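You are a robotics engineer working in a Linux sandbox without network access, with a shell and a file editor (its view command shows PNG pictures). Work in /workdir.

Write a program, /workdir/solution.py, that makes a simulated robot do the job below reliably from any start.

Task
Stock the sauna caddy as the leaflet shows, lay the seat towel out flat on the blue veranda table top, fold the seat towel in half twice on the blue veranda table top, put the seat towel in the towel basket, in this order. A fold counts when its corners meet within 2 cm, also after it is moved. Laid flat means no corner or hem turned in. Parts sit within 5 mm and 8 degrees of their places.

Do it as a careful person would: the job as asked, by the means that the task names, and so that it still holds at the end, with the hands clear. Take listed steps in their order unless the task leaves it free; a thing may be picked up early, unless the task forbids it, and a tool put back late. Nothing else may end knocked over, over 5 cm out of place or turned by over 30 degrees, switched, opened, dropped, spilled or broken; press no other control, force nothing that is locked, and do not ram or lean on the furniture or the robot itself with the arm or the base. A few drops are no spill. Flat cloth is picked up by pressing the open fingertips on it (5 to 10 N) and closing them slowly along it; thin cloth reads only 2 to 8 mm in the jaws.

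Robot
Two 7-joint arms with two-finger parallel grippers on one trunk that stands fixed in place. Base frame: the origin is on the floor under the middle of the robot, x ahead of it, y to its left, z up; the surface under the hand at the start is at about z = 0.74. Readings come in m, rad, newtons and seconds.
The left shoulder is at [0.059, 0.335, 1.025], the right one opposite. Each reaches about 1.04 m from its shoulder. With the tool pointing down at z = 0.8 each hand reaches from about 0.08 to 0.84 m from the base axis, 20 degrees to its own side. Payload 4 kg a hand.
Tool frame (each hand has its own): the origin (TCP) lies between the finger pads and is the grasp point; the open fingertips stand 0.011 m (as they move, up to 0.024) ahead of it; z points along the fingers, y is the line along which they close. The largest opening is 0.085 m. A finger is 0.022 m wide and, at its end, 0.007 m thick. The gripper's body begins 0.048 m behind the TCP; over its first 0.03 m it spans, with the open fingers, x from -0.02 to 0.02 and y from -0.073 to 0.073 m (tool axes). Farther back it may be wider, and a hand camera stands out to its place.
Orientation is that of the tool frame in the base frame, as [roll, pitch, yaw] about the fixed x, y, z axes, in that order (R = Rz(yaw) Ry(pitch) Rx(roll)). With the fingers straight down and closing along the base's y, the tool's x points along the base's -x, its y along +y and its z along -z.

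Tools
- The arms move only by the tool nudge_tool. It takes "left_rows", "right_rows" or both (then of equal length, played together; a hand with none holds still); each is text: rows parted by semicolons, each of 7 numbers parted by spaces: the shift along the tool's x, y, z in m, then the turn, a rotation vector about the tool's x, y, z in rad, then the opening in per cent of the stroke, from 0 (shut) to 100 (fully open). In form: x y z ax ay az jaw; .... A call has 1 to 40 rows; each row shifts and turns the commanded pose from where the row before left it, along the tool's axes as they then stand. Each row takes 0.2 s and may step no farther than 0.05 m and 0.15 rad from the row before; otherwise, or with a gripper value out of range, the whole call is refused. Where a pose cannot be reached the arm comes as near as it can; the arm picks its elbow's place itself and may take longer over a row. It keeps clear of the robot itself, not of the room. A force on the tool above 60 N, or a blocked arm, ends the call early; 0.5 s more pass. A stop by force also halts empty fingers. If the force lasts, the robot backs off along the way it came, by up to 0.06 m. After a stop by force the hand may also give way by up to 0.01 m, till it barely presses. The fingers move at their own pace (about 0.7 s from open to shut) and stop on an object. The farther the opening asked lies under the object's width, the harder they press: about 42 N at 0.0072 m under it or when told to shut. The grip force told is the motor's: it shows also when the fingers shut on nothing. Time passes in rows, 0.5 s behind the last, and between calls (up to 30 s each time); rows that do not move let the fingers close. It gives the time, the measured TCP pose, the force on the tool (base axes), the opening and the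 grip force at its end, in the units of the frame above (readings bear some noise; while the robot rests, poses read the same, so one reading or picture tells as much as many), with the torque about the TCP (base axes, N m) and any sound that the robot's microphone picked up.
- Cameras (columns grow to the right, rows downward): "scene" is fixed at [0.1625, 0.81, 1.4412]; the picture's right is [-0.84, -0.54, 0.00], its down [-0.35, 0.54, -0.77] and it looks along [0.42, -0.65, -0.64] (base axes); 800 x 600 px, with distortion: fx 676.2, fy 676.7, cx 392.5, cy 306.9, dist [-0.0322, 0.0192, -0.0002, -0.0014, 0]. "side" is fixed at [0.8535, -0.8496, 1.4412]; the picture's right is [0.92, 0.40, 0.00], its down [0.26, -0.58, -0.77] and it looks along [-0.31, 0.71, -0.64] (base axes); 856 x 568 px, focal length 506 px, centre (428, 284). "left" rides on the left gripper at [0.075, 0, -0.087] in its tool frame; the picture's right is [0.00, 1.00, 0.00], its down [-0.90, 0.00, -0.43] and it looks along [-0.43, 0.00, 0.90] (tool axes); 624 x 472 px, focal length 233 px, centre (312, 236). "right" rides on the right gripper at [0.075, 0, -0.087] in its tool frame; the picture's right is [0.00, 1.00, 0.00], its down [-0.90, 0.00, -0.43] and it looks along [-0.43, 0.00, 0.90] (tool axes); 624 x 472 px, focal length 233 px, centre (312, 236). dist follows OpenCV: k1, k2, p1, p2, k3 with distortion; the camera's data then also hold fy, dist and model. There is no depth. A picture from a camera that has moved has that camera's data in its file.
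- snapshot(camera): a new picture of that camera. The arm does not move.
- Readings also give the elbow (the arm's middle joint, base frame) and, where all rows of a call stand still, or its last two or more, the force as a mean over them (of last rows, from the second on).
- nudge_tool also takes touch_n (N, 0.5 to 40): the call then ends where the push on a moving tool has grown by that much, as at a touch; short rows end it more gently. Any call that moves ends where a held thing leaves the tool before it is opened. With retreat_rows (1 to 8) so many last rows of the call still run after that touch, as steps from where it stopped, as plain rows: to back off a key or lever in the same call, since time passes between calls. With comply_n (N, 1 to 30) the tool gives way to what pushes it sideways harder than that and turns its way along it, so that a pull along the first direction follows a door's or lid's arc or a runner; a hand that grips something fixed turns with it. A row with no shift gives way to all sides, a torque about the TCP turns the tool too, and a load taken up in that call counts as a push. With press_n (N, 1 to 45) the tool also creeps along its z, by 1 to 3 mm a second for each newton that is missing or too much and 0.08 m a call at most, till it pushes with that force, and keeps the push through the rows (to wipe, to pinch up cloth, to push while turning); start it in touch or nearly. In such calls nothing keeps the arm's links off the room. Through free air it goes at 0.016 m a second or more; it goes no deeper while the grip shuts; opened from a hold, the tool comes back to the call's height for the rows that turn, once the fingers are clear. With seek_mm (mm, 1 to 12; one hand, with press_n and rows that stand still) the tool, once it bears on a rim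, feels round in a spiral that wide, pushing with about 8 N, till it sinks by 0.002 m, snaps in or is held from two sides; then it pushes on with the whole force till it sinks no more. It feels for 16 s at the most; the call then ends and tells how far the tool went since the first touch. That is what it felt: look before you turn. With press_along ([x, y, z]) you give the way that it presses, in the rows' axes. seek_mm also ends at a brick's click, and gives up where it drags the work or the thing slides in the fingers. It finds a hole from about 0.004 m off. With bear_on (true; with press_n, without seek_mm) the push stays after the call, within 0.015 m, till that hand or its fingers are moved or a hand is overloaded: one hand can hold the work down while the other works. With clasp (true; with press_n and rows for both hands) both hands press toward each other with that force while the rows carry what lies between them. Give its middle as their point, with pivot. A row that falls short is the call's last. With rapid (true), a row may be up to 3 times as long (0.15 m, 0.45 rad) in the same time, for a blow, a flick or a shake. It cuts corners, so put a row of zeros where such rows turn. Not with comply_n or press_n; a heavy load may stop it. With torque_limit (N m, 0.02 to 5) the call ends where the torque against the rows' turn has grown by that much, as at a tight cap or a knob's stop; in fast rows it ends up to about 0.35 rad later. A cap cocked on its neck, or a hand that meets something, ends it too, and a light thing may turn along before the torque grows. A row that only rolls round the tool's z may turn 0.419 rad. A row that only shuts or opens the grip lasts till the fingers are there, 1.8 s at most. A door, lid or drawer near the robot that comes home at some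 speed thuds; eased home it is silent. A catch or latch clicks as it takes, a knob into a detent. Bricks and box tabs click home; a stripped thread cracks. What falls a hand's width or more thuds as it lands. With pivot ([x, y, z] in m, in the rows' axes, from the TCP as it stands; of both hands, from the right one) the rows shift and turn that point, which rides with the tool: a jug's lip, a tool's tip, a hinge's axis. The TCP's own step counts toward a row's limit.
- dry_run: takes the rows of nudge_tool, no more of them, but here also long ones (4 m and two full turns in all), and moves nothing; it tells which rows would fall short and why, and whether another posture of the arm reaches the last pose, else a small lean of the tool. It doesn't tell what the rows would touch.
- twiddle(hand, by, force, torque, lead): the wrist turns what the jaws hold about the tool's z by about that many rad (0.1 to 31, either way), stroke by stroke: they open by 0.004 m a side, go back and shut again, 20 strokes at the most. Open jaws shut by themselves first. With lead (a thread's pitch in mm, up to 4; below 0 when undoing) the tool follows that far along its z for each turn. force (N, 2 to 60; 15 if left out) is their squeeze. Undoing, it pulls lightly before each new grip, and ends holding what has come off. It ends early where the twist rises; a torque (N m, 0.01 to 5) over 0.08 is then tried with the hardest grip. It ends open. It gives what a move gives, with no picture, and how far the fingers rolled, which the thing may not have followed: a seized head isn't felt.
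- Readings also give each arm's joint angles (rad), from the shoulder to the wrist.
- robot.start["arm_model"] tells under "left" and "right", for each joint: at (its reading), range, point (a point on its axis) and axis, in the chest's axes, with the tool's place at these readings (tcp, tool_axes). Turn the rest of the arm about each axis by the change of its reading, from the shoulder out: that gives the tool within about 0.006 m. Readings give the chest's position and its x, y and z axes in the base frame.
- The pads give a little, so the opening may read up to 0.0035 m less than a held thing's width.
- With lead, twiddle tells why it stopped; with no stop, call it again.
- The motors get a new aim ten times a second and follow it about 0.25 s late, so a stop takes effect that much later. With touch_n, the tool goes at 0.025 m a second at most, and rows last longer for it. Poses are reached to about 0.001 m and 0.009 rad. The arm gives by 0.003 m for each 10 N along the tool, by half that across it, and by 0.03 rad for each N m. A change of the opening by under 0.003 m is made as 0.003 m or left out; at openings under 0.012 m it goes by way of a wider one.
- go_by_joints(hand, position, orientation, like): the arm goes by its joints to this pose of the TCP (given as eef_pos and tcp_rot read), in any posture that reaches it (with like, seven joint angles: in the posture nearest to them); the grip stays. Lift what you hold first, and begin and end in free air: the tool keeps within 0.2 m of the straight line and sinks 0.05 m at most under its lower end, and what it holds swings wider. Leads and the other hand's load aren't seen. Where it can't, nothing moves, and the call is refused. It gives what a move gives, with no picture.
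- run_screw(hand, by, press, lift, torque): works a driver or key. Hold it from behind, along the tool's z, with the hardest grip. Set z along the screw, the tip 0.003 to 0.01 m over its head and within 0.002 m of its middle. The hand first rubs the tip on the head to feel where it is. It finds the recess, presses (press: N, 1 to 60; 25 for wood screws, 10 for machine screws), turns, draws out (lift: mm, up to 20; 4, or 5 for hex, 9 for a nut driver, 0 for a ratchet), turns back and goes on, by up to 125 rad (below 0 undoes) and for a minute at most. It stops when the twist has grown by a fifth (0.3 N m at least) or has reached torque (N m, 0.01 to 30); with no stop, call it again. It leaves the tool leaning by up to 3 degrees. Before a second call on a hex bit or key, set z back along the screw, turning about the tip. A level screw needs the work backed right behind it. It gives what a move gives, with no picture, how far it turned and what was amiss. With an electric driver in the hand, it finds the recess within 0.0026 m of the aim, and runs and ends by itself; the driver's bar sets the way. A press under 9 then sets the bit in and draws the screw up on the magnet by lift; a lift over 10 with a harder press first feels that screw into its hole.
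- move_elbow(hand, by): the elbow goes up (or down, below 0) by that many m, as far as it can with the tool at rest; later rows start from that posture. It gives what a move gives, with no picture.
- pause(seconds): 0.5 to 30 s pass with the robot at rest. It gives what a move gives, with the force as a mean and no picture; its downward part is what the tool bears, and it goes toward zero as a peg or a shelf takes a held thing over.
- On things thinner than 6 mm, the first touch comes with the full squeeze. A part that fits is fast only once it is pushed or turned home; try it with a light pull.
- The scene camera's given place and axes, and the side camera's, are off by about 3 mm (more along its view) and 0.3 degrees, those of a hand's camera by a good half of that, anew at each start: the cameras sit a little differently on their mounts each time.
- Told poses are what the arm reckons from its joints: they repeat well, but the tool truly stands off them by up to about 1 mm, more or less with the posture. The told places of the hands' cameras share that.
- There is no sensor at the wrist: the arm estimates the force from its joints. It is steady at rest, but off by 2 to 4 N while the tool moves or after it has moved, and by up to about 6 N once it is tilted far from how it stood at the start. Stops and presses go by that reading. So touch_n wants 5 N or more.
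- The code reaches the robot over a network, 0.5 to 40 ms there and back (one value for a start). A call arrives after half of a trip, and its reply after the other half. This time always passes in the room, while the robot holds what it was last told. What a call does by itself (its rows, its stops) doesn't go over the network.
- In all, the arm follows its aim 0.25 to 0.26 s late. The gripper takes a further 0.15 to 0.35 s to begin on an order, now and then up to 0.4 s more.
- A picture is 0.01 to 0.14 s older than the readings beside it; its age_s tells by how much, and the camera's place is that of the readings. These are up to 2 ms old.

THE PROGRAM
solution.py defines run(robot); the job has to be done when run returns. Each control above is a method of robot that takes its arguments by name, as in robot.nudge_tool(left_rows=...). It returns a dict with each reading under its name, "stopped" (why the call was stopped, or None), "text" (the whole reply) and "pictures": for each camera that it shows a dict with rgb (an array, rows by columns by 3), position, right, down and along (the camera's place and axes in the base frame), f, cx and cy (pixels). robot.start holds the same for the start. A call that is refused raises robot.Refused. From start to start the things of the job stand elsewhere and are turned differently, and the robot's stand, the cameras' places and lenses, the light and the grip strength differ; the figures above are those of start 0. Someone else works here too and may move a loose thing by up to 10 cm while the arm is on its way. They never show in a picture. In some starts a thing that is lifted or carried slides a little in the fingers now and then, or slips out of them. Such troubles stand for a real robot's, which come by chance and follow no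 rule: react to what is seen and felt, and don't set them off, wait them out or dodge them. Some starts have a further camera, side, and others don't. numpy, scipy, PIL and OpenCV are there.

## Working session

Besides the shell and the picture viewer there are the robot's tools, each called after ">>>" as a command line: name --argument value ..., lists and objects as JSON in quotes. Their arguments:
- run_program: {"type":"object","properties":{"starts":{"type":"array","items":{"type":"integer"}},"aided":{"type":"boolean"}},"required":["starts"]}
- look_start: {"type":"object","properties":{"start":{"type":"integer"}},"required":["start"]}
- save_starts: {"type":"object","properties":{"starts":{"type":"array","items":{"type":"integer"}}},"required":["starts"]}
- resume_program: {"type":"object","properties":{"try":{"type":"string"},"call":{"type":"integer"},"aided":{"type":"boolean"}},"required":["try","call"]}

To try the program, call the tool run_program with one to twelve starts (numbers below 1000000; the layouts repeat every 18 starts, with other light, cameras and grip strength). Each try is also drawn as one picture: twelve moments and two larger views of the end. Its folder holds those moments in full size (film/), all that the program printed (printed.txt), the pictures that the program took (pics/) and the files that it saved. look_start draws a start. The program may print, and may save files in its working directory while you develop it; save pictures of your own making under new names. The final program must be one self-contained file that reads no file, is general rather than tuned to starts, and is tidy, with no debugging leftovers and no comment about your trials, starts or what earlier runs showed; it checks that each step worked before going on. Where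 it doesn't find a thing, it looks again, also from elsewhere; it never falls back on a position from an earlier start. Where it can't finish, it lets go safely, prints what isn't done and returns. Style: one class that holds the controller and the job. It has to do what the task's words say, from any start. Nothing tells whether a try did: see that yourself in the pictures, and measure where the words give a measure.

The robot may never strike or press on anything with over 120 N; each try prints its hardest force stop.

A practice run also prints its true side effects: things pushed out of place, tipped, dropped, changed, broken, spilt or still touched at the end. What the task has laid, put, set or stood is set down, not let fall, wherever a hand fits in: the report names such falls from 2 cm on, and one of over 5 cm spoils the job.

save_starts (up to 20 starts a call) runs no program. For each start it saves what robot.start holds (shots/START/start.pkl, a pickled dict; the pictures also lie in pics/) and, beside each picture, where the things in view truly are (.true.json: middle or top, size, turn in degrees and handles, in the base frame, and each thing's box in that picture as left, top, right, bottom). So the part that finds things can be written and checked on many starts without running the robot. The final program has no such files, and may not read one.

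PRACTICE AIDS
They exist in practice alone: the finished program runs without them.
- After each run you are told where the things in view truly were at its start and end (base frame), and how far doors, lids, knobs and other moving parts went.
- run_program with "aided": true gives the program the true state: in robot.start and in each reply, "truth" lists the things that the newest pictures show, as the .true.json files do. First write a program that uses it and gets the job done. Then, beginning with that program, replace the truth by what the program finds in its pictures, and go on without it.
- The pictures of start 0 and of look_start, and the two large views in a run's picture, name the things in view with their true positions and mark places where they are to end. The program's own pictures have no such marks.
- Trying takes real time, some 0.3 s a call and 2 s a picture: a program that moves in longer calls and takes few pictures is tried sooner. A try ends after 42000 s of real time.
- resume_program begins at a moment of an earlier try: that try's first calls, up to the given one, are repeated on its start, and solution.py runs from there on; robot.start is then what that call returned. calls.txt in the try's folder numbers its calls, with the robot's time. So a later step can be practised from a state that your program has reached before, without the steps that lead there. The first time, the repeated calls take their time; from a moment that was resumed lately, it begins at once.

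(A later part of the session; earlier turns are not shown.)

```bash
cd /workdir; sed -n 1,520p dev/core.py
```

```text
"""Stock the sauna caddy, then spread the seat towel, fold it twice and put it in its basket."""
from collections import namedtuple
from itertools import product

import cv2
import numpy as np
from scipy.optimize import least_squares
from scipy.spatial.distance import cdist
from scipy.spatial.transform import Rotation

TABLE = 0.74
STROKE = 0.085
UP = np.array([0.0, 0.0, 1.0])
SIDE = {"left": 1.0, "right": -1.0}
OTHER = {"left": "right", "right": "left"}
SHOULDER = {"left": np.array([0.06, 0.335, 1.025]), "right": np.array([0.06, -0.335, 1.025])}
POSTURE = [-0.2, 0.35, -0.5, 1.45, 0.2, 1.4, 2.4]

# A hand's pose. At yaw 0 the fingers close along y and the camera is on the robot's side;
# pitch leans the fingers away from the camera, roll leans them to the left.
Pose = namedtuple("Pose", "x y z yaw pitch roll gap", defaults=(0.0, 0.0, STROKE))

# Where both hands hold the towel: their middle, the fingertips' height over the table, the direction
# from the right hand to the left one, and their distance.
Hold = namedtuple("Hold", "x y lift angle span")

# A round part: its outline as (radius, height) from the foot up, the colour of each stretch of the
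# outline and of the top, the height of the fingertips on it, and its hole in the caddy's axes.
Part = namedtuple("Part", "name outline colours tips hole")
CAN = ((0.024, 0), (0.0265, 0.004), (0.0265, 0.083), (0.024, 0.092))
BOTTLE = ((0.017, 0), (0.017, 0.033), (0.017, 0.055), (0.017, 0.063), (0.0105, 0.074), (0.0115, 0.077), (0.0115, 0.09))
POT = ((0.0205, 0), (0.0205, 0.04), (0.021, 0.041), (0.021, 0.052))
SOAP = ((0.022, 0), (0.023, 0.002), (0.023, 0.034), (0.0215, 0.036))
BRUSH = ((0.0225, 0), (0.0225, 0.015), (0.024, 0.017), (0.024, 0.03), (0.011, 0.037), (0.011, 0.052),
         (0.0155, 0.054), (0.0155, 0.062), (0.012, 0.066))
PARTS = (  # in the leaflet's order
    Part("first can", CAN, (None, "red", None, "metal"), 0.05, (-0.035, 0.12)),
    Part("second can", CAN, (None, "red", None, "metal"), 0.05, (0.035, 0.12)),
    Part("green bottle", BOTTLE, ("green", None, "green", "green", None, "black", "black"), 0.036, (0.035, 0.043)),
    Part("brown bottle", BOTTLE, ("brown", None, "brown", "brown", None, "black", "black"), 0.036, (-0.035, 0.043)),
    Part("balm pot", POT, ("white", None, "blue", "blue"), 0.026, (0.035, -0.034)),
    Part("grey bottle", BOTTLE, ("grey", None, "grey", "grey", None, "black", "black"), 0.036, (-0.035, -0.034)),
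    Part("soap", SOAP, (None, "yellow", None, "yellow"), 0.0215, (-0.035, -0.111)),
    Part("brush", BRUSH, (None,) + ("wood",) * 8, 0.0215, (0.035, -0.111)),
)
CADDY_SIZE = (0.144, 0.32)
CADDY_TOP = TABLE + 0.022
CADDY_FLOOR = TABLE + 0.008
HOLE_PLAY = 0.0015
TALLEST = TABLE + 0.1
LEAFLET = (0.181, 0.42, 0.265)  # depth, width and height of the leaning sheet
BASKET = (0.275, 0.225, 0.04)
TABLE_DEPTH = 0.69
TOWEL = (0.43, 0.33)
STRIPE_PITCH = 0.068
CELL = 0.0015  # the grain of the towel's maps
SQUARE = np.array([(-0.5, -0.5), (0.5, -0.5), (0.5, 0.5), (-0.5, 0.5)])

# Cloth as seen from above: its outline (counter-clockwise) and area, a map of its red stripes with the
# place of that map's first cell, and whether the picture's border cuts it.
Cloth = namedtuple("Cloth", "outline area origin red cut")

# A hem as a polyline with the cloth on its left, the length of cloth that hangs from it, and how whole it looks.
Hem = namedtuple("Hem", "line drop merit")

# Colours as the middle and the spread of log(red / green), log(blue / green) and log(brightness).
COLOURS = {
    "table": ((-0.42, 0.26, -0.7), (0.14, 0.09, 0.6)), "black": ((0.06, -0.03, -1.45), (0.14, 0.12, 0.4)),
    "blue": ((-0.42, 0.41, -0.22), (0.15, 0.09, 0.25)), "brown": ((0.37, -0.28, -1.2), (0.14, 0.2, 0.4)),
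    "green": ((-0.53, -0.42, -1.1), (0.16, 0.18, 0.45)), "grey": ((-0.02, 0.03, -0.8), (0.09, 0.08, 0.35)),
    "metal": ((0.32, -0.3, -0.55), (0.18, 0.24, 0.35)), "red": ((1.1, 0.27, -0.7), (0.35, 0.16, 0.4)),
    "white": ((0.02, -0.03, -0.45), (0.08, 0.08, 0.45)), "wood": ((0.33, -0.5, -0.3), (0.08, 0.11, 0.4)),
    "yellow": ((0.07, -0.52, -0.2), (0.09, 0.2, 0.3)),
}


def spin(angle):
    """The matrix that turns plane vectors by an angle."""
    c, s = np.cos(angle), np.sin(angle)
    return np.array([[c, -s], [s, c]])


def heading(angle):
    return np.stack([np.cos(angle), np.sin(angle)], -1)


def bearing(vector):
    return np.arctan2(vector[1], vector[0])


def wrap(angle):
    return (angle + np.pi) % (2 * np.pi) - np.pi


def unit(vectors):
    return vectors / np.maximum(np.linalg.norm(vectors, axis=-1, keepdims=True), 1e-12)


def raised(points, z):
    """Plane points as space points at a height."""
    points = np.asarray(points, float)
    return np.concatenate([points, np.broadcast_to(z, points.shape[:-1])[..., None]], -1)


def tool_axes(pose):
    return Rotation.from_euler("ZYX", [pose.yaw, -pose.pitch, pose.roll]).as_matrix() * [-1, 1, -1]


def tip_reach(gap):
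    """How far the fingertips stand ahead of the grasp point."""
    return np.sqrt(0.057 ** 2 - (max(gap, 0.0) / 2 - 0.005) ** 2) - 0.0325


def hand_boxes(gap):
    """The hand as boxes (low corner, high corner) in the tool's axes; the first six are the fingers."""
    tip, half = tip_reach(gap), max(gap, 0.0) / 2
    finger = [((-0.011, half, tip - 0.042), (0.011, half + 0.015, tip)),
              ((-0.02, half + 0.004, tip - 0.062), (0.02, half + 0.034, tip - 0.04)),
              ((-0.02, 0.0, -0.1), (0.02, 0.058 + half / 3, -0.048))]
    mirrored = [((a[0], -b[1], a[2]), (b[0], -a[1], b[2])) for a, b in finger]
    body = [((-0.058, -0.025, -0.12), (0.0, 0.025, -0.079)), ((-0.04, -0.04, -0.2), (0.04, 0.04, -0.098)),
            ((0.066, -0.016, -0.115), (0.102, 0.016, -0.079)), ((0.0, -0.047, -0.175), (0.082, 0.047, -0.132))]
    return np.array(finger + mirrored + body)


def box_points(boxes, spacing):
    """Points that fill boxes, corners included."""
    clouds = []
    for low, high in boxes:
        ticks = [np.linspace(a, b, 2 + int((b - a) / spacing)) for a, b in zip(low, high)]
        clouds.append(np.stack(np.meshgrid(*ticks), -1).reshape(-1, 3))
    return np.vstack(clouds)


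def radius(part):
    return max(r for r, _ in part.outline)


def height(part):
    return part.outline[-1][1]


def project(view, points):
    """Pixels (column, row) of space points."""
    local = (points - view["origin"]) @ view["axes"].T
    return view["centre"] + view["f"] * local[..., :2] / np.maximum(local[..., 2:], 1e-3)


def on_plane(view, pixels, z):
    """Where the sight lines through pixels meet a level plane."""
    rays = raised((np.asarray(pixels, float) - view["centre"]) / view["f"], 1.0) @ view["axes"]
    return (view["origin"] + rays * (z - view["origin"][2]) / rays[..., 2:])[..., :2]


def sample(image, pixels):
    """An image's values at pixels; zero outside it."""
    flat = np.ascontiguousarray(pixels, np.float32).reshape(-1, 2)
    rows = -(-len(flat) // 1024)
    grid = np.resize(flat, (rows, 1024, 2))
    values = cv2.remap(image, grid, None, cv2.INTER_LINEAR, borderMode=cv2.BORDER_CONSTANT)
    return values.reshape(rows * 1024, -1)[:len(flat)].reshape(pixels.shape[:-1] + image.shape[2:])


def plane_grid(low, high, cell):
    """Plane points whose first index runs along x and whose second along y."""
    return np.stack(np.meshgrid(np.arange(low[0], high[0], cell), np.arange(low[1], high[1], cell), indexing="ij"), -1)


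def remounted(view, mount):
    """The view with its camera shifted and turned on its mount."""
    told_origin, told_axes = view["told"]
    return dict(view, origin=told_origin + mount[:3] @ told_axes,
                axes=Rotation.from_rotvec(mount[3:]).as_matrix() @ told_axes)


def image_normals(view, points, tangents):
    """Pixels of points on an edge, and the edge's normals in the picture."""
    pixels = project(view, points)
    along = unit(project(view, points + 1e-4 * tangents) - pixels)
    return pixels, along[:, ::-1] * [-1, 1]


def caddy_edges():
    """Points on the edges of the caddy's top, and tangents that have the wood on their left."""
    points, tangents = [], []
    corners = np.array([(-1, -1), (1, -1), (1, 1), (-1, 1)]) * CADDY_SIZE / 2
    for a, b in zip(corners, np.roll(corners, -1, 0)):
        shares = np.linspace(0.04, 0.96, int(np.linalg.norm(b - a) / 0.008))[:, None]
        points.append(a + shares * (b - a))
        tangents.append(unit(b - a) + 0 * shares)
    angles = np.linspace(0, 2 * np.pi, 24, endpoint=False)
    for part in PARTS:
        points.append(part.hole + (radius(part) + HOLE_PLAY) * heading(angles))
        tangents.append(heading(angles - np.pi / 2))
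    return np.vstack(points), np.vstack(tangents)


def placed(frame, points):
    """Points given in the axes of a frame (x, y, yaw), in the base frame."""
    return frame[:2] + np.asarray(points) @ spin(frame[2]).T


def within(frame, points):
    """Points of the base frame in the axes of a frame."""
    return (np.asarray(points) - frame[:2]) @ spin(frame[2])


def part_contour(part, foot, axis, eye):
    """The edges of a part that show from an eye point: points and tangents."""
    r, h = np.array(part.outline).T
    toward = eye - foot
    across = toward - axis * (toward @ axis)
    u = unit(across + 1e-9 * np.cross(axis, [0.3, 0.5, 0.8]))
    v = np.cross(axis, u)
    points, tangents = [], []
    angles = np.linspace(0, 2 * np.pi, 40, endpoint=False)[:, None]
    ring, round_ring = np.cos(angles) * u + np.sin(angles) * v, np.cos(angles) * v - np.sin(angles) * u
    slopes = np.arctan2(np.diff(r), np.diff(h))
    for i in range(len(r)):
        if i in (0, len(r) - 1) or slopes[i - 1] - slopes[i] > 0.2:
            points.append(foot + h[i] * axis + r[i] * ring)
            tangents.append(round_ring)
    for i in np.flatnonzero((np.abs(slopes) < 0.05) & (np.diff(h) > 0.005)):
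        if np.linalg.norm(across) > r[i]:
            graze = np.arccos(r[i] / np.linalg.norm(across))
            levels = np.arange(h[i] + 0.002, h[i + 1], 0.004)[:, None]
            for angle in (graze, -graze):
                points.append(foot + levels * axis + r[i] * (np.cos(angle) * u + np.sin(angle) * v))
                tangents.append(axis + 0 * levels)
    points, tangents = np.vstack(points), np.vstack(tangents)
    sight = points[:, None] - foot + np.linspace(0.001, 0.1, 50)[:, None] * unit(eye - points)[:, None]
    level = sight @ axis
    spread = np.linalg.norm(sight - level[..., None] * axis, axis=-1)
    shown = ~np.any(spread < np.interp(level, h, r, left=0, right=0) - 0.0004, axis=1)
    return points[shown], tangents[shown]


def likeness(view, colour):
    """How much each pixel looks like a colour rather than like the table or anything else (0 to 1)."""
    def density(name):
        middle, spread = np.float32(COLOURS[name])
        return np.exp(-0.5 * np.sum(((view["tint"] - middle) / spread) ** 2, axis=-1))

    if colour not in view:
        view[colour] = density(colour) / (density(colour) + (colour != "table") * density("table") + 0.05)
    return view[colour]


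def part_skin(part):
    """Spots on a part: colour, radius, angle from the viewer's side, height, outward and upward normal."""
    spots = [(part.colours[-1], 0.65 * part.outline[-1][0], angle, height(part), 0.0, 1.0) for angle in range(6)]
    for (r0, h0), (r1, h1), colour in zip(part.outline, part.outline[1:], part.colours):
        length = np.hypot(r1 - r0, h1 - h0)
        for share in ((0.5,) if length < 0.02 else (0.2, 0.5, 0.8)) if colour else ():
            spots += [(colour, r0 + share * (r1 - r0), angle, h0 + share * (h1 - h0), (h1 - h0) / length, (r0 - r1) / length)
                      for angle in (-0.8, 0.0, 0.8)]
    return spots


def colour_match(views, part, feet):
    """How well the pictures show a part's colours where it would stand on each of the feet (0 to 1)."""
    total, weights = 0.0, 0.0
    for view in views:
        toward = view["origin"] - feet
        azimuth, toward = np.arctan2(toward[..., 1], toward[..., 0]), unit(toward)
        for colour, r, angle, h, outward, upward in part_skin(part):
            out = heading(azimuth + angle)
            pixels = project(view, feet + raised(r * out, h))
            facing = np.maximum(np.sum(raised(outward * out, upward) * toward, axis=-1) - 0.15, 0)
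            weight = facing * sample(view["free"], pixels) * (0.3 if colour in ("black", "metal") else 1.0)
            weight = weight * (sample(view["rgb"], pixels).min(-1) < 0.8)  # glare tells nothing
            total, weights = total + weight * sample(likeness(view, colour), pixels), weights + weight
    return (total + 0.3) / (weights + 1.0)


def ring_match(views, part, grid, cell):
    """How well the pictures show a part's top and widest rim as circles round each point of a grid."""
    total, weights = 0.0, 0.0
    for r, h in {part.outline[-1], max(part.outline)}:
        patch = plane_grid((-20 * cell,) * 2, (20.5 * cell,) * 2, cell)
        ring = np.exp(-0.5 * ((np.linalg.norm(patch, axis=-1) - r) / (0.6 * cell)) ** 2)
        ring, double = np.float32(ring / ring.sum()), np.float32(2 * np.arctan2(patch[..., 1], patch[..., 0]))
        for view in views:
            pixels = project(view, raised(grid, TABLE + h))
            gx, gy = np.gradient(sample(view["soft"], pixels), axis=(0, 1))
            free = sample(view["free"], pixels)
            scale = free / (np.sum(gx * gx + gy * gy, axis=-1) + 0.03 ** 2)
            total = total + (cv2.filter2D(scale * np.sum(gx * gx - gy * gy, axis=-1), -1, ring * np.cos(double))
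                             + cv2.filter2D(scale * np.sum(2 * gx * gy, axis=-1), -1, ring * np.sin(double)))
            weights = weights + cv2.filter2D(free, -1, ring)
    return total / (weights + 1.0)


def peaks(image, count, spacing):
    """Indices of an image's highest local maxima."""
    image = np.float32(image)
    found = np.argwhere(image == cv2.dilate(image, np.ones((2 * spacing + 1,) * 2, np.uint8)))
    return tuple(found[np.argsort(-image[tuple(found.T)])[:count]].T)


def edge_support(view, points, tangents, shifts):
    """How much of an outline, moved by each of the shifts, lies on the picture's edges, and how much is in view."""
    _, normals = image_normals(view, points, tangents)
    pixels = project(view, points + shifts[:, None])
    gx, gy = sample(view["gx"], pixels), sample(view["gy"], pixels)
    across = np.linalg.norm(gx * normals[:, :1] + gy * normals[:, 1:], axis=-1)
    along = np.linalg.norm(gx * normals[:, 1:] - gy * normals[:, :1], axis=-1)
    strength = np.maximum(across - along, 0)
    free = sample(view["free"], pixels)
    return np.mean(free * strength / (strength + 0.04), axis=1), free.mean(1)


def locate_part(views, part, foot, span):
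    """Lay an upright part's outline on the pictures' edges, up to a span from a foot. Returns foot and support."""
    for reach, cell in ((span, max(span / 12, 0.001)), (max(span / 10, 0.001), 0.00025)):
        shifts = raised(plane_grid((-reach, -reach), (reach + cell / 2,) * 2, cell).reshape(-1, 2), 0.0)
        on_edges, in_view = np.sum([edge_support(view, *part_contour(part, foot, UP, view["origin"]), shifts)
                                    for view in views], axis=0)
        support = on_edges / np.maximum(in_view, 0.4 * len(views))
        foot = foot + shifts[np.argmax(support)]
    return foot, support.max()


def rim(corners, count):
    """Points along a flat outline's sides, away from its corners, and directions that lead inward."""
    points, inward = [], []
    for a, b, c in zip(corners, np.roll(corners, -1, 0), np.roll(corners, -2, 0)):
        shares = np.linspace(0.12, 0.88, count)[:, None]
        points.append(a + shares * (b - a))
        inward.append(unit(c - b) + 0 * shares)
    return np.vstack(points), np.vstack(inward)


def fit_outline(views, shade, corners, low, high):
    """The frame (x, y, yaw) between two bounds in which a light rectangle stands out best, and how well."""
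    points, inward = rim(np.array(corners), 6)
    images = [shade(view["soft"]) for view in views]
    for cell in (0.012, 0.004, 0.0015):
        shifts = raised(plane_grid(low, high, cell).reshape(-1, 1, 2), 0.0)
        best = (-1.0, None)
        for yaw in np.arange(low[2], high[2], 5 * cell):
            turn = Rotation.from_rotvec(yaw * UP).as_matrix()
            total, weights = 0.0, 0.0
            for view, image in zip(views, images):
                inner, outer = (project(view, shifts + (points + way * (cell + 0.001) * inward) @ turn.T) for way in (1, -1))
                free = sample(view["free"], inner) * sample(view["free"], outer)
                total = total + np.sum(free * np.tanh(10 * (sample(image, inner) - sample(image, outer))), axis=1)
                weights = weights + free.sum(1)
            merit = total / (weights + 3.0 * len(views))
            if merit.max() > best[0]:
                best = merit.max(), np.r_[shifts[np.argmax(merit), 0, :2], yaw]
        low, high = (best[1] + way * cell * np.array([1.2, 1.2, 6]) for way in (-1, 1))
    return best[1], best[0]


def find_leaflet(views):
    depth, width, top = LEAFLET
    corners = [(0, -width / 2, TABLE), (depth, -width / 2, TABLE + top), (depth, width / 2, TABLE + top), (0, width / 2, TABLE)]
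    return fit_outline(views, lambda soft: soft.min(-1), corners, (0.5, -0.1, -0.4), (0.95, 0.7, 0.4))


def find_basket(views, low=(0.3, -0.65, -0.8), high=(0.8, -0.1, 0.8)):
    corners = np.array([(-0.5, -0.5, 1), (0.5, -0.5, 1), (0.5, 0.5, 1), (-0.5, 0.5, 1)]) * BASKET + TABLE * UP
    return fit_outline(views, lambda soft: soft[..., 0] - 0.5 * soft[..., 2], corners, low, high)


def warmth(view, grid, z=TABLE + 0.003):
    """For the points of a level grid: log(red / blue), log(red / green), red, and whether they are in view."""
    pixels = project(view, raised(grid, z))
    red, green, blue = np.moveaxis(np.log(sample(view["rgb"], pixels) + 0.02), -1, 0)
    return cv2.GaussianBlur(red - blue, (0, 0), 0.8), red - green, np.exp(red), sample(view["free"], pixels) > 0.5


def table_front(view):
    """The x of the table's front edge, or None if too little of it shows."""
    grid = plane_grid((0.1, -0.4), (0.7, 0.4), 0.003)
    warm, _, _, shown = warmth(view, grid)
    blue = cv2.morphologyEx(np.uint8(shown & (warm < np.percentile(warm[shown], 8) + 0.3)), cv2.MORPH_OPEN, np.ones((9, 9)))
    first = blue.argmax(0)
    edge = grid[first[(first > 3) & shown[first - 3, np.arange(len(first))]], 0, 0]
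    return np.percentile(edge, 30) if len(edge) > 40 else None


def map_cloth(view, grid, clear):
    """The largest red-striped thing that lies on the clear part of the blue table, or None."""
    warm, redness, light, shown = warmth(view, grid)
    clear = clear & shown
    table = np.percentile(warm[clear], 20) if clear.any() else 0.0
    other = clear & (warm > table + 0.35)
    if other.sum() < 3000:
        return None
    lit = light > 0.38 * np.percentile(light[other], 95)  # the table is warm too where it lies in deep shadow
    mask = np.uint8(clear & lit & (warm > 0.4 * table + 0.6 * np.median(warm[other & lit])))
    mask = cv2.morphologyEx(cv2.morphologyEx(mask, cv2.MORPH_CLOSE, np.ones((3, 3))), cv2.MORPH_OPEN, np.ones((2, 2)))
    stripes = redness > np.median(redness[other & lit]) + 0.35
    contours = cv2.findContours(mask, cv2.RETR_EXTERNAL, cv2.CHAIN_APPROX_NONE)[0]
    for contour in sorted(contours, key=cv2.contourArea, reverse=True)[:3]:
        mask = cv2.drawContours(np.zeros_like(mask), [contour], 0, 1, cv2.FILLED)
        if np.sum(mask & stripes) > 100:
            return Cloth(grid[0, 0] + contour[:, 0, ::-1] * CELL, mask.sum() * CELL ** 2, grid[0, 0],
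                         np.float32(mask & stripes), np.any(cv2.dilate(mask, np.ones((7, 7))) & ~shown))
    return None


def spaced(outline, step):
    """A closed outline's points at equal steps."""
    closed = np.vstack([outline, outline[:1]])
    way = np.r_[0, np.cumsum(np.linalg.norm(np.diff(closed, axis=0), axis=1))]
    ticks = np.arange(0, way[-1], step)
    return np.stack([np.interp(ticks, way, column) for column in closed.T], -1)


def vertices(outline, play):
    """The corners of the polygon that follows an outline within some play."""
    return cv2.approxPolyDP(np.float32(outline), play, True)[:, 0].astype(float)


def leftward(vector):
    return unit(vector)[..., ::-1] * [-1, 1]


def red_along(cloth, line, depths):
    """For points along a polyline with the cloth on its left: whether red lies at any of some depths inside."""
    length = np.linalg.norm(np.diff(line, axis=0), axis=1).sum()
    probes = spaced(line, 0.002)[:int(length / 0.002) + 1, None] + np.array(depths)[:, None] * leftward(line[-1] - line[0])
    return sample(cloth.red, ((probes - cloth.origin) / CELL)[..., ::-1]).max(1) > 0.5


def leg(cloth, point, reach):
    """The way from a point of the outline to the one that lies a reach farther along it (or back, below 0)."""
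    onward = np.roll(cloth.outline, -np.linalg.norm(cloth.outline - point, axis=1).argmin(), 0)[::int(np.sign(reach))]
    return onward[np.argmax(np.linalg.norm(onward - point, axis=1) > abs(reach))] - point


def bluntness(cloth, point, reaches):
    """How far the outline is from a square corner with straight legs at a point (rad)."""
    ahead, behind = (np.array([bearing(leg(cloth, point, way * reach)) for reach in reaches]) for way in (1, -1))
    return np.abs(wrap(behind[:, None] - ahead - np.pi / 2)).max()


def find_hems(cloth):
    """Stretches of the outline that look like hems; the stripes run along the short hems and across the long ones."""
    corners = vertices(cloth.outline, 0.003)
    blunt = np.array([min(bluntness(cloth, corner, (0.025, 0.06)), 1.0) for corner in corners])
    hems = []
    for first in range(len(corners)):
        for count in range(2, min(len(corners), 10) + 1):
            chosen = (first + np.arange(count)) % len(corners)
            line = corners[chosen]
            chord = np.linalg.norm(line[-1] - line[0])
            if not 0.235 < chord < TOWEL[0] + 0.025 or np.any(unit(np.diff(line, axis=0)) @ unit(line[-1] - line[0]) < 0.7):
                continue
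            flaws = 0.15 * blunt[chosen[[0, -1]]].sum() + 2 * np.abs((line - line[0]) @ leftward(line[-1] - line[0])).max()
            lined = red_along(cloth, line, np.arange(0.001, 0.022, 0.002)).mean()
            crossings = 0.002 * np.diff(np.flatnonzero(np.diff(np.int8(red_along(cloth, line, (0.012, 0.014)))) > 0))
            if lined > 0.8 and chord < TOWEL[1] + 0.025:
                hems.append(Hem(line, TOWEL[0], chord / TOWEL[1] - flaws - (1 - lined)))
            elif chord > 0.8 * TOWEL[0] and np.sum(np.abs(crossings - STRIPE_PITCH) < 0.007) >= 4:
                hems.append(Hem(line, TOWEL[1], chord / TOWEL[0] - flaws))
    return hems


def find_corners(cloth):
    """Places where the outline shows one of the towel's own corners, and the way from each into the cloth."""
    found = []
    for point in vertices(cloth.outline, 0.003):
        ahead, behind = leg(cloth, point, 0.035), leg(cloth, point, -0.035)
        lined = [red_along(cloth, point + np.array(line), np.arange(0.001, 0.022, 0.002)).mean()
                 for line in ((0.15 * ahead, ahead), (behind, 0.15 * behind))]
        if bluntness(cloth, point, (0.018, 0.035)) < 0.45 and max(lined) > 0.85 and min(lined) < 0.7:
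            found.append((point, unit(unit(ahead) + unit(behind))))
    return found


def find_tip(cloth, direction):
    """The outline's farthest point in a direction, and the way from there into the cloth."""
    tip = cloth.outline[np.argmax(cloth.outline @ direction)]
    ahead, behind = bearing(leg(cloth, tip, 0.035)), bearing(leg(cloth, tip, -0.035))
    return tip, heading(ahead + (behind - ahead) % (2 * np.pi) / 2)


def fit_sheet(cloth):
    """The four corners of straight sides laid along the outline, and how far the outline strays from them."""
    points = spaced(cloth.outline, 0.003)
    corners = cv2.boxPoints(cv2.minAreaRect(np.float32(points))).astype(float)
    for _ in range(3):
        normals = leftward(np.roll(corners, -1, 0) - corners)
        nearest = np.abs(np.sum((points[:, None] - corners) * normals, axis=-1)).argmin(1)
        if np.bincount(nearest, minlength=4).min() < 5:
            break
        lines = np.array([cv2.fitLine(np.float32(1000 * points[nearest == side]), cv2.DIST_L1, 0, 0.01, 0.01)[:, 0]
                          for side in range(4)])
        normals = leftward(lines[:, :2])
        levels = np.sum(normals * lines[:, 2:], axis=1) / 1000
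        corners = np.array([np.linalg.lstsq(normals[[side - 1, side]], levels[[side - 1, side]], rcond=None)[0]
                            for side in range(4)])
    strays = np.linalg.norm(spaced(corners, 0.002)[:, None] - points, axis=-1)
    return corners, max(strays.min(0).max(), strays.min(1).max())


def hold_between(left, right):
    """The hold whose fingertips are at two points, given as x, y and height over the table."""
    return Hold(*(left + right) / 2, np.pi / 2 + wrap(bearing(left - right) - np.pi / 2), np.linalg.norm(left - right))


def shifted(hold, step, rise=0.0):
    return hold._replace(x=hold.x + step[0], y=hold.y + step[1], lift=hold.lift + rise)


class SaunaJob:
    """The controller of both arms and the job that they do."""

    def __init__(self, robot):
        self.robot = robot
        self.state = robot.start
        self.mount = {hand: np.zeros(6) for hand in SIDE}
        self.goal = {hand: Pose(0, 0, 0, 0.0) for hand in SIDE}
        for hand in SIDE:
            self.resync(hand)
        self.caddy = None
```

```bash
cd /workdir; sed -n 520,900p dev/core.py
```

```text
        self.caddy = None
        self.leaflet = None
        self.basket = None
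        self.front = None
        self.site = None
        self.hold = None
        self.twist = {}
        self.last_held = np.zeros(2)
        self.loose = {}
        self.stocked = []

    # ---- arms ----

    def tool(self, hand):
        """The measured place and axes of a tool."""
        return (np.array(self.state[hand + "_eef_pos"]),
                Rotation.from_euler("xyz", self.state[hand + "_tcp_rot"]).as_matrix())

    def width(self, hand):
        return self.state[hand + "_gripper_width"]

    def resync(self, hand):
        """Take the measured pose as the hand's goal."""
        place, axes = self.tool(hand)
        yaw, pitch, roll = Rotation.from_matrix(axes * [-1, 1, -1]).as_euler("ZYX")
        old = self.goal[hand]
        self.goal[hand] = Pose(*place, old.yaw + wrap(yaw - old.yaw), -pitch, roll, old.gap)

    def move(self, paths, pace=0.045, rest=0, **options):
        """Lead each hand of `paths` through its list of poses. Returns whether they arrived."""
        rows = {hand: [] for hand in paths}
        at = {hand: self.tool(hand) for hand in paths}
        for leg in zip(*paths.values()):
            ends = dict(zip(paths, leg))
            count = max(int(np.ceil(max(np.linalg.norm(end[:3] - at[hand][0]) / pace,
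                                        np.linalg.norm(np.subtract(end, self.goal[hand])[3:6]) / 0.12, 1)))
                        for hand, end in ends.items())
            for hand, end in ends.items():
                begin = np.array(self.goal[hand])
                begin[:3] = at[hand][0]
                for share in np.arange(1, count + 1) / count:
                    pose = Pose(*(begin + share * (end - begin)))
                    place, axes = at[hand]
                    at[hand] = np.array(pose[:3]), tool_axes(pose)
                    step = np.r_[(at[hand][0] - place) @ axes, Rotation.from_matrix(axes.T @ at[hand][1]).as_rotvec()]
                    rows[hand].append((step, end.gap))
                self.goal[hand] = end
        for hand in paths:
            rows[hand] += [(np.zeros(6), self.goal[hand].gap)] * rest
        for first in range(0, len(rows[hand]), 40):
            texts = {hand + "_rows": "; ".join(" ".join(f"{v:.5f}" for v in step) + f" {100 * np.clip(gap / STROKE, 0, 1):.1f}"
                                               for step, gap in rows[hand][first:first + 40]) for hand in paths}
            self.state = self.robot.nudge_tool(**texts, **options)
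            if self.state["stopped"] or "out of reach" in self.state["text"]:
                break
        arrived = not self.state["stopped"]
        for hand in paths:
            place, axes = self.tool(hand)
            miss = np.linalg.norm(place - at[hand][0])
            if self.state["stopped"] or miss > 0.01 or Rotation.from_matrix(axes.T @ at[hand][1]).magnitude() > 0.025:
                self.resync(hand)
            arrived = arrived and miss < 0.015
        return arrived

    def go(self, hand, *poses, **options):
        return self.move({hand: poses}, **options)

    def rise(self, hand, z):
        if self.goal[hand].z < z:
            self.go(hand, self.goal[hand]._replace(z=z))

    def set_gap(self, hand, gap, rest=1):
        """Move only the fingers."""
        self.goal[hand] = self.goal[hand]._replace(gap=gap)
        row = f"0 0 0 0 0 0 {100 * np.clip(gap / STROKE, 0, 1):.1f}"
        self.state = self.robot.nudge_tool(**{hand + "_rows": "; ".join([row] * (1 + rest))})

    def wrist_yaw(self, hand, place, yaw):
        """The turn equal to yaw that the wrist can reach at a place, and how far it is from the wrist's ends."""
        azimuth = bearing(np.subtract(place[:2], SHOULDER[hand][:2]))
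        wound = (SIDE[hand] * (yaw - azimuth) + 0.3) % (2 * np.pi) - 0.3
        return azimuth + SIDE[hand] * wound, min(wound - 0.12, 5.45 - wound)

    def spare_reach(self, hand, pose):
        """How far a pose lies inside what the arm's length and the wrist's bend allow."""
        along = tool_axes(pose)[:, 2]
        wrist = pose[:3] - 0.31 * along - SHOULDER[hand]
        span = np.linalg.norm(wrist)
        slant = np.arccos(np.clip((span ** 2 + 0.314 ** 2 - 0.421 ** 2) / (2 * span * 0.314), -1, 1))
        return min(0.728 - span, 0.2 * (1.95 + slant - np.arccos(wrist @ along / span)))

    def park_pose(self, hand):
        return Pose(0.4, 0.3 * SIDE[hand], 1.12, 0.2 * SIDE[hand], gap=self.goal[hand].gap)

    def home(self, hand):
        """Go to the parking place in the usual posture."""
        pose = self.park_pose(hand)
        self.rise(hand, 1.05)
        self.state = self.robot.go_by_joints(hand=hand, position=list(pose[:3]), like=POSTURE,
                                             orientation=Rotation.from_matrix(tool_axes(pose)).as_euler("xyz").tolist())
        self.goal[hand] = pose
        self.resync(hand)

    # ---- pictures ----

    def look(self, hand):
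        """A picture from a hand's camera, with its gradients and a mask of what the fingers leave free."""
        picture = self.robot.snapshot(camera=hand)["pictures"][hand]
        return self.make_view(hand, picture, self.tool(hand), self.width(hand))

    def make_view(self, hand, picture, tool, gap):
        rgb = np.asarray(picture["rgb"], np.float32) / 255
        told = np.array(picture["position"]), np.array([picture[key] for key in ("right", "down", "along")])
        view = remounted(dict(hand=hand, rgb=rgb, told=told, f=picture["f"], tool=tool,
                              centre=np.array([picture["cx"], picture["cy"]]) - 0.5), self.mount[hand])
        soft = view["soft"] = cv2.GaussianBlur(np.sqrt(rgb), (0, 0), 0.7)
        view["gx"], view["gy"] = (cv2.Sobel(soft, cv2.CV_32F, *order) / 8 for order in ((1, 0), (0, 1)))
        logs = np.log(soft ** 2 + 0.02)
        view["tint"] = np.dstack([logs[..., 0] - logs[..., 1], logs[..., 2] - logs[..., 1], logs.max(-1)])
        free = np.ones(rgb.shape[:2], np.float32)
        for box in hand_boxes(gap)[:6]:
            corners = project(view, tool[0] + box_points([box], 1.0) @ tool[1].T)
            cv2.fillConvexPoly(free, cv2.convexHull(corners.astype(np.int32)), 0)
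        view["free"] = cv2.erode(free, np.ones((9, 9), np.uint8), borderType=cv2.BORDER_CONSTANT, borderValue=0)
        return view

    # ---- the caddy ----

    def spot_caddy(self, view):
        """The caddy's frame by a match of its light top and dark holes, and how good the match is."""
        cell = 0.004
        grid = plane_grid(view["origin"][:2] - 0.6, view["origin"][:2] + 0.6, cell)
        pixels = project(view, raised(grid, CADDY_TOP))
        red = np.sqrt(cv2.GaussianBlur(view["rgb"][..., 0], (0, 0), 1.0))
        free = sample(view["free"], pixels)
        image = free * sample(red, pixels) + (1 - free) * 0.6
        patch = plane_grid((-0.184, -0.184), (0.186, 0.186), cell)
        best = (-1.0, None)
        for yaw in np.arange(0, 2 * np.pi, np.pi / 36):
            local = patch @ spin(yaw)
            outside = (np.abs(local) - np.array(CADDY_SIZE) / 2).max(-1)
            wood = outside < 0
            for part in PARTS:
                wood &= np.linalg.norm(local - part.hole, axis=-1) > radius(part) + HOLE_PLAY
            counted = (outside < 0.012).astype(np.float32)
            stencil = counted * (wood - wood.sum() / counted.sum()).astype(np.float32)
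            total, squares = (cv2.filter2D(values, -1, counted) for values in (image, image ** 2))
            spread = np.sqrt(np.maximum(squares - total ** 2 / counted.sum(), 0) + 0.002 * counted.sum())
            match = cv2.filter2D(image, -1, stencil) / (spread * np.linalg.norm(stencil))
            peak = np.unravel_index(np.argmax(match), match.shape)
            if match[peak] > best[0]:
                best = match[peak], np.r_[grid[peak], yaw]
        return best[1], best[0]

    def caddy_hits(self, view, frame, reach):
        """Where the caddy's edges show near their expected pixels: indices, pixels and normals."""
        points, tangents = caddy_edges()
        pixels, normals = image_normals(view, raised(placed(frame, points), CADDY_TOP), raised(tangents @ spin(frame[2]).T, 0))
        offsets = np.arange(-reach - 1, reach + 1.01, 0.5)
        lines = pixels[:, None] + offsets[:, None] * normals[:, None]
        profile = sample(cv2.GaussianBlur(view["rgb"][..., 0], (0, 0), 0.6), lines)
        fall = profile[:, :-2] - profile[:, 2:]
        peak = 1 + np.argmax(fall[:, 1:-1], axis=1)
        before, at, after = (fall[np.arange(len(fall)), peak + k] for k in (-1, 0, 1))
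        offset = offsets[peak + 1] + 0.25 * np.clip((after - before) / np.maximum(2 * at - before - after, 1e-6), -1, 1)
        clear = sample(view["free"], lines).min(1) > 0.5
        found = np.flatnonzero(clear & (at > 0.02) & (at >= before) & (at >= after))
        return found, (pixels + offset[:, None] * normals)[found], normals[found], clear.sum()

    def fit_caddy(self, views, frame, reaches=(5, 2.5, 1.5), calibrate=False):
        """Fit the caddy's frame to its edges, and the camera's mount too if asked. Returns frame and support."""
        hand, points = views[0]["hand"], caddy_edges()[0]
        values = np.r_[frame, 0.0, self.mount[hand]]
        free = 10 if calibrate else 4
        doubt = np.r_[0.02, 0.02, 0.2, 0.3, 0.002, 0.002, 0.004, [0.004] * 3]
        expected = np.r_[frame, np.zeros(7)]

        def misses(trial, hits, softness):
            trial = np.r_[trial, values[free:]]
            rims = raised(placed(trial, points), CADDY_TOP)
            gaps = np.concatenate([((project(remounted(view, trial[4:]), rims[found]) - pixels) * normals).sum(1) + trial[3]
                                   for view, (found, pixels, normals, _) in zip(views, hits)])
            return np.r_[gaps / (1 + (gaps / softness) ** 2) ** 0.35, 0.6 * ((trial - expected) / doubt)[:free]]

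        for reach in reaches:
            hits = [self.caddy_hits(remounted(view, values[4:]), values, reach) for view in views]
            fit = least_squares(misses, values[:free], args=(hits, reach / 4), x_scale=doubt[:free], max_nfev=15)
            values[:free] = fit.x
        support = np.sum(np.abs(misses(fit.x, hits, np.inf)[:-free]) < 0.7) / max(sum(hit[3] for hit in hits), 60)
        if calibrate and support > 0.5 and np.all(np.abs(values[4:]) < 4 * doubt[4:]):
            self.mount[hand] = values[4:]
        return values[:3], support

    def find_caddy(self, view):
        """The caddy's frame in a picture, tried both ways round, and its support."""
        frame = self.spot_caddy(view)[0]
        flipped = np.r_[placed(frame, (0, 0.009)), frame[2] + np.pi]
        guesses = [frame, flipped] + ([] if self.caddy is None else [self.caddy])
        return max((self.fit_caddy([view], guess) for guess in guesses), key=lambda fit: fit[1])

    def calibrate(self, views):
        """See the caddy from three more sides, to learn its place and how the left camera truly sits."""
        views = list(views)
        base = self.wrist_yaw("left", self.caddy, bearing(self.caddy[:2] - SHOULDER["left"][:2]) + 0.25)[0]
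        for turn, z in ((0.0, 0.97), (1.5, 0.92), (3.0, 0.95)):
            self.go("left", Pose(*self.caddy[:2], z, base + turn), rest=2)
            views.append(self.look("left"))
        frame, support = self.fit_caddy(views, self.caddy, (8, 4, 2, 1.5), calibrate=True)
        self.note("calibrated", frame, support, self.mount["left"] * 1000)
        if self.mount["left"].any():
            self.caddy = frame

    # ---- picking and placing ----

    def obstacles(self, spared):
        """All but one part, as upright posts: rows of x, y, radius, top."""
        posts = [(*place, radius(part), TABLE + height(part)) for part, place in self.loose.items() if part != spared]
        posts += [(*placed(self.caddy, part.hole), radius(part), CADDY_FLOOR + height(part))
                  for part in self.stocked if part != spared]
        if self.leaflet is not None:
            face = plane_grid((0.0, -0.21), (0.181, 0.211), 0.015).reshape(-1, 2)
            posts += list(np.c_[placed(self.leaflet, face), np.full(len(face), 0.01), TABLE + 0.015 + 1.45 * face[:, 0]])
        if self.basket is not None:
            posts += [(*place, 0.005, TABLE + BASKET[2]) for place in spaced(placed(self.basket, SQUARE * BASKET[:2]), 0.01)]
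            posts += [(*place, 0.003, CADDY_TOP) for place in spaced(placed(self.caddy, SQUARE * CADDY_SIZE), 0.01)]
        return np.array(posts).reshape(-1, 4)

    def clearance(self, pose, cloud, posts):
        """The least distance between a hand's points at a pose and the posts."""
        points = pose[:3] + cloud @ tool_axes(pose).T
        beside = np.linalg.norm(points[:, None, :2] - posts[:, :2], axis=-1) - posts[:, 2]
        return np.maximum(beside, points[:, None, 2] - posts[:, 3]).min(initial=1.0)

    def plan_grip(self, part, foot, pitches, play):
        """The pose in which the left hand best holds a part that stands at a place."""
        gap = 2 * radius(part) + 2 * play
        cloud = np.vstack([box_points(hand_boxes(gap)[:6], 0.012), box_points(hand_boxes(gap)[6:], 0.025)])
        posts = self.obstacles(part)
        posts = posts[np.linalg.norm(posts[:, :2] - foot[:2], axis=1) < 0.2]
        best = (-np.inf, None)
        for pitch in pitches:
            level = foot[2] + part.tips + 0.011 * abs(np.sin(pitch)) + tip_reach(2 * radius(part)) * np.cos(pitch)
            for angle in np.arange(0, 2 * np.pi, np.pi / 24):
                yaw, slack = self.wrist_yaw("left", foot, angle)
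                pose = Pose(*foot[:2], level, yaw, pitch, 0.0, gap)
                spare = self.spare_reach("left", pose._replace(z=level + TALLEST + 0.02 - TABLE))
                if slack > 0 and spare > 0:
                    merit = (min(self.clearance(pose, cloud, posts), 0.018) - 0.012 * abs(pitch)
                             - 0.0008 * abs(yaw - self.goal["left"].yaw) - 0.0004 * abs(yaw - 1.5))
                    if merit > best[0]:
                        best = merit, pose
        return best[1]

    def survey(self, turn):
        """Pictures of the table's left half; each turn takes them from other places."""
        views = []
        dx, dy = 0.05 * min(turn, 1) * heading(2.4 * turn)
        self.home("left")
        for x, y, pitch in ((0.38, 0.42, 0.2), (0.35, 0.26, 0.1), (0.38, 0.06, 0.2), (0.57, 0.1, 0.0), (0.58, 0.42, 0.0)):
            place = np.array([x + dx, y + dy])
            self.go("left", Pose(*place, 1.07, max(bearing(place - SHOULDER["left"][:2]) + 0.25, 0.0), pitch), rest=1)
            views.append(self.look("left"))
        return views

    def find_parts(self, views):
        """Note where the parts stand that are not yet in the caddy."""
        grid = plane_grid((0.18, -0.25), (0.9, 0.76), 0.002)
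        taken = (np.abs(within(self.caddy, grid)) < np.add(CADDY_SIZE, 0.03) / 2).all(-1)
        if self.leaflet is not None:
            local = within(self.leaflet, grid)
            taken |= (local[..., 0] > -0.01) & (np.abs(local[..., 1]) < LEAFLET[1] / 2)
        guesses = []
        for part in PARTS:
            if part not in self.stocked:
                rings = ring_match(views, part, grid, 0.002) * ~taken
                best = peaks(rings, 60, 5)
                feet = raised(grid[best], TABLE)
                for foot in feet[np.argsort(-rings[best] * (0.15 + colour_match(views, part, feet)))[:5]]:
                    foot, support = locate_part(views, part, foot, 0.005)
                    guesses.append((support ** 2 * colour_match(views, part, foot[None])[0], support, part, foot[:2]))
        self.loose = {}
        for merit, support, part, place in sorted(guesses, key=lambda guess: -guess[0]):
            apart = all(np.linalg.norm(place - other) > 0.03 for other in self.loose.values())
            if part not in self.loose and apart and support > 0.3 and merit > 0.035:
                self.loose[part] = place
                self.note("found", part.name, place, round(support, 2), round(merit, 3))

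    def take_stock(self, turn):
        """Find the caddy, the leaflet and the loose parts. Returns whether the caddy was found."""
        views = self.survey(turn)
        leaflet, contrast = find_leaflet(views)
        if contrast > 0.3:
            self.leaflet = leaflet
        caddy, support = max((self.find_caddy(view) for view in (views[0], views[-1])), key=lambda fit: fit[1])
        self.note("leaflet", leaflet, round(contrast, 2), "caddy", caddy, round(support, 2))
        if support < 0.45:
            return False
        self.caddy = caddy
        if not self.mount["left"].any():
            self.calibrate([views[0], views[-1]])
            views = [remounted(view, self.mount["left"]) for view in views]
        self.find_parts(views)
        return True

    def holds(self, part):
        return abs(self.width("left") - 2 * radius(part) + 0.001) < 0.0035

    def pick(self, part):
        """Grip a standing part. Returns the hand's pose, or None if the part is not where it was."""
        foot = raised(self.loose[part], TABLE)
        grip = self.plan_grip(part, foot, (0.0, 0.2, -0.2, 0.35, -0.35), 0.008)
        if grip is None:
            return None
        hover = grip._replace(z=TALLEST + 0.045 + 0.04 * abs(grip.pitch))
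        now = self.goal["left"]
        self.go("left", now._replace(z=max(now.z, hover.z)), hover, rest=1)
        seen, support = locate_part([self.look("left")], part, foot, 0.012)
        self.note("hover", part.name, np.round(grip, 3), np.round((seen - foot) * 1000, 1), round(support, 2))
        if support < 0.3:
            return None
        grip = grip._replace(x=seen[0], y=seen[1])
        self.go("left", grip._replace(z=hover.z - 0.015))
        if self.go("left", grip, touch_n=8):
            self.set_gap("left", 2 * radius(part) - 0.006)
            self.note("shut", self.width("left"), self.state["left_finger_force"])
            if self.holds(part):
                return self.goal["left"]
            self.set_gap("left", grip.gap)
        self.go("left", self.goal["left"]._replace(z=hover.z))
        return None

    def check_caddy(self):
        """Look whether the caddy still stands where it stood, and follow it if it has moved a little."""
        frame, support = self.fit_caddy([self.look("left")], self.caddy, (4, 2, 1.5))
        self.note("caddy", np.round((frame - self.caddy) * 1000, 1), round(support, 2))
        if support > 0.4:
            self.caddy = frame
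        return support > 0.25 and np.linalg.norm(frame[:2] - self.caddy[:2]) < 0.0015

    def seat(self, part, pose):
        """Lower the held part into its hole, feeling round it if the part meets the rim."""
        hole = placed(self.caddy, part.hole)
        for offset in ((0, 0), (0.002, 0), (-0.002, 0), (0, 0.002), (0, -0.002), (0.004, 0), (-0.004, 0)):
            x, y = placed(np.r_[hole, pose.yaw], offset)
            aim = pose._replace(x=x, y=y)
            self.go("left", self.goal["left"]._replace(z=pose.z + 0.024), aim._replace(z=pose.z + 0.024), rest=1)
            self.go("left", aim._replace(z=pose.z - 0.004), touch_n=6)
            self.note("down", offset, np.round((self.tool("left")[0] - aim[:3]) * 1000, 1))
            if self.tool("left")[0][2] < pose.z + 0.011:
                return True
        return False

    def let_go(self, part):
        self.set_gap("left", 2 * radius(part) + 0.008)
        self.rise("left", TALLEST + 0.045 + 0.04 * abs(self.goal["left"].pitch))

    def stock(self, part):
        """Move a part from the table to its hole. Returns whether it sits there."""
        grip = self.pick(part)
        if grip is None:
            return False
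        hole = raised(placed(self.caddy, part.hole), CADDY_FLOOR)
        pose = self.plan_grip(part, hole, (grip.pitch,), 0.004)
        lifted = grip._replace(z=grip.z + TALLEST + 0.012 - TABLE)
        if pose is not None and self.go("left", lifted) and self.holds(part):
            pose = pose._replace(gap=grip.gap)
            if self.go("left", pose._replace(z=lifted.z), rest=1) and self.holds(part) and self.check_caddy():
                x, y = placed(self.caddy, part.hole)
                self.go("left", pose._replace(x=x, y=y, z=pose.z + 0.035), rest=1)
                if self.holds(part) and self.check_caddy() and self.seat(part, pose):
                    self.let_go(part)
                    hole[:2] = placed(self.caddy, part.hole)
                    seen, support = locate_part([self.look("left")], part, hole, 0.006)
                    self.note("after", np.round((seen - hole) * 1000, 1), round(support, 2))
                    return support > 0.25
        if self.holds(part):
            self.go("left", self.goal["left"]._replace(z=lifted.z), lifted, grip._replace(z=grip.z + 0.02))
            self.go("left", grip._replace(z=grip.z - 0.004), touch_n=6)
        self.let_go(part)
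        return False
```

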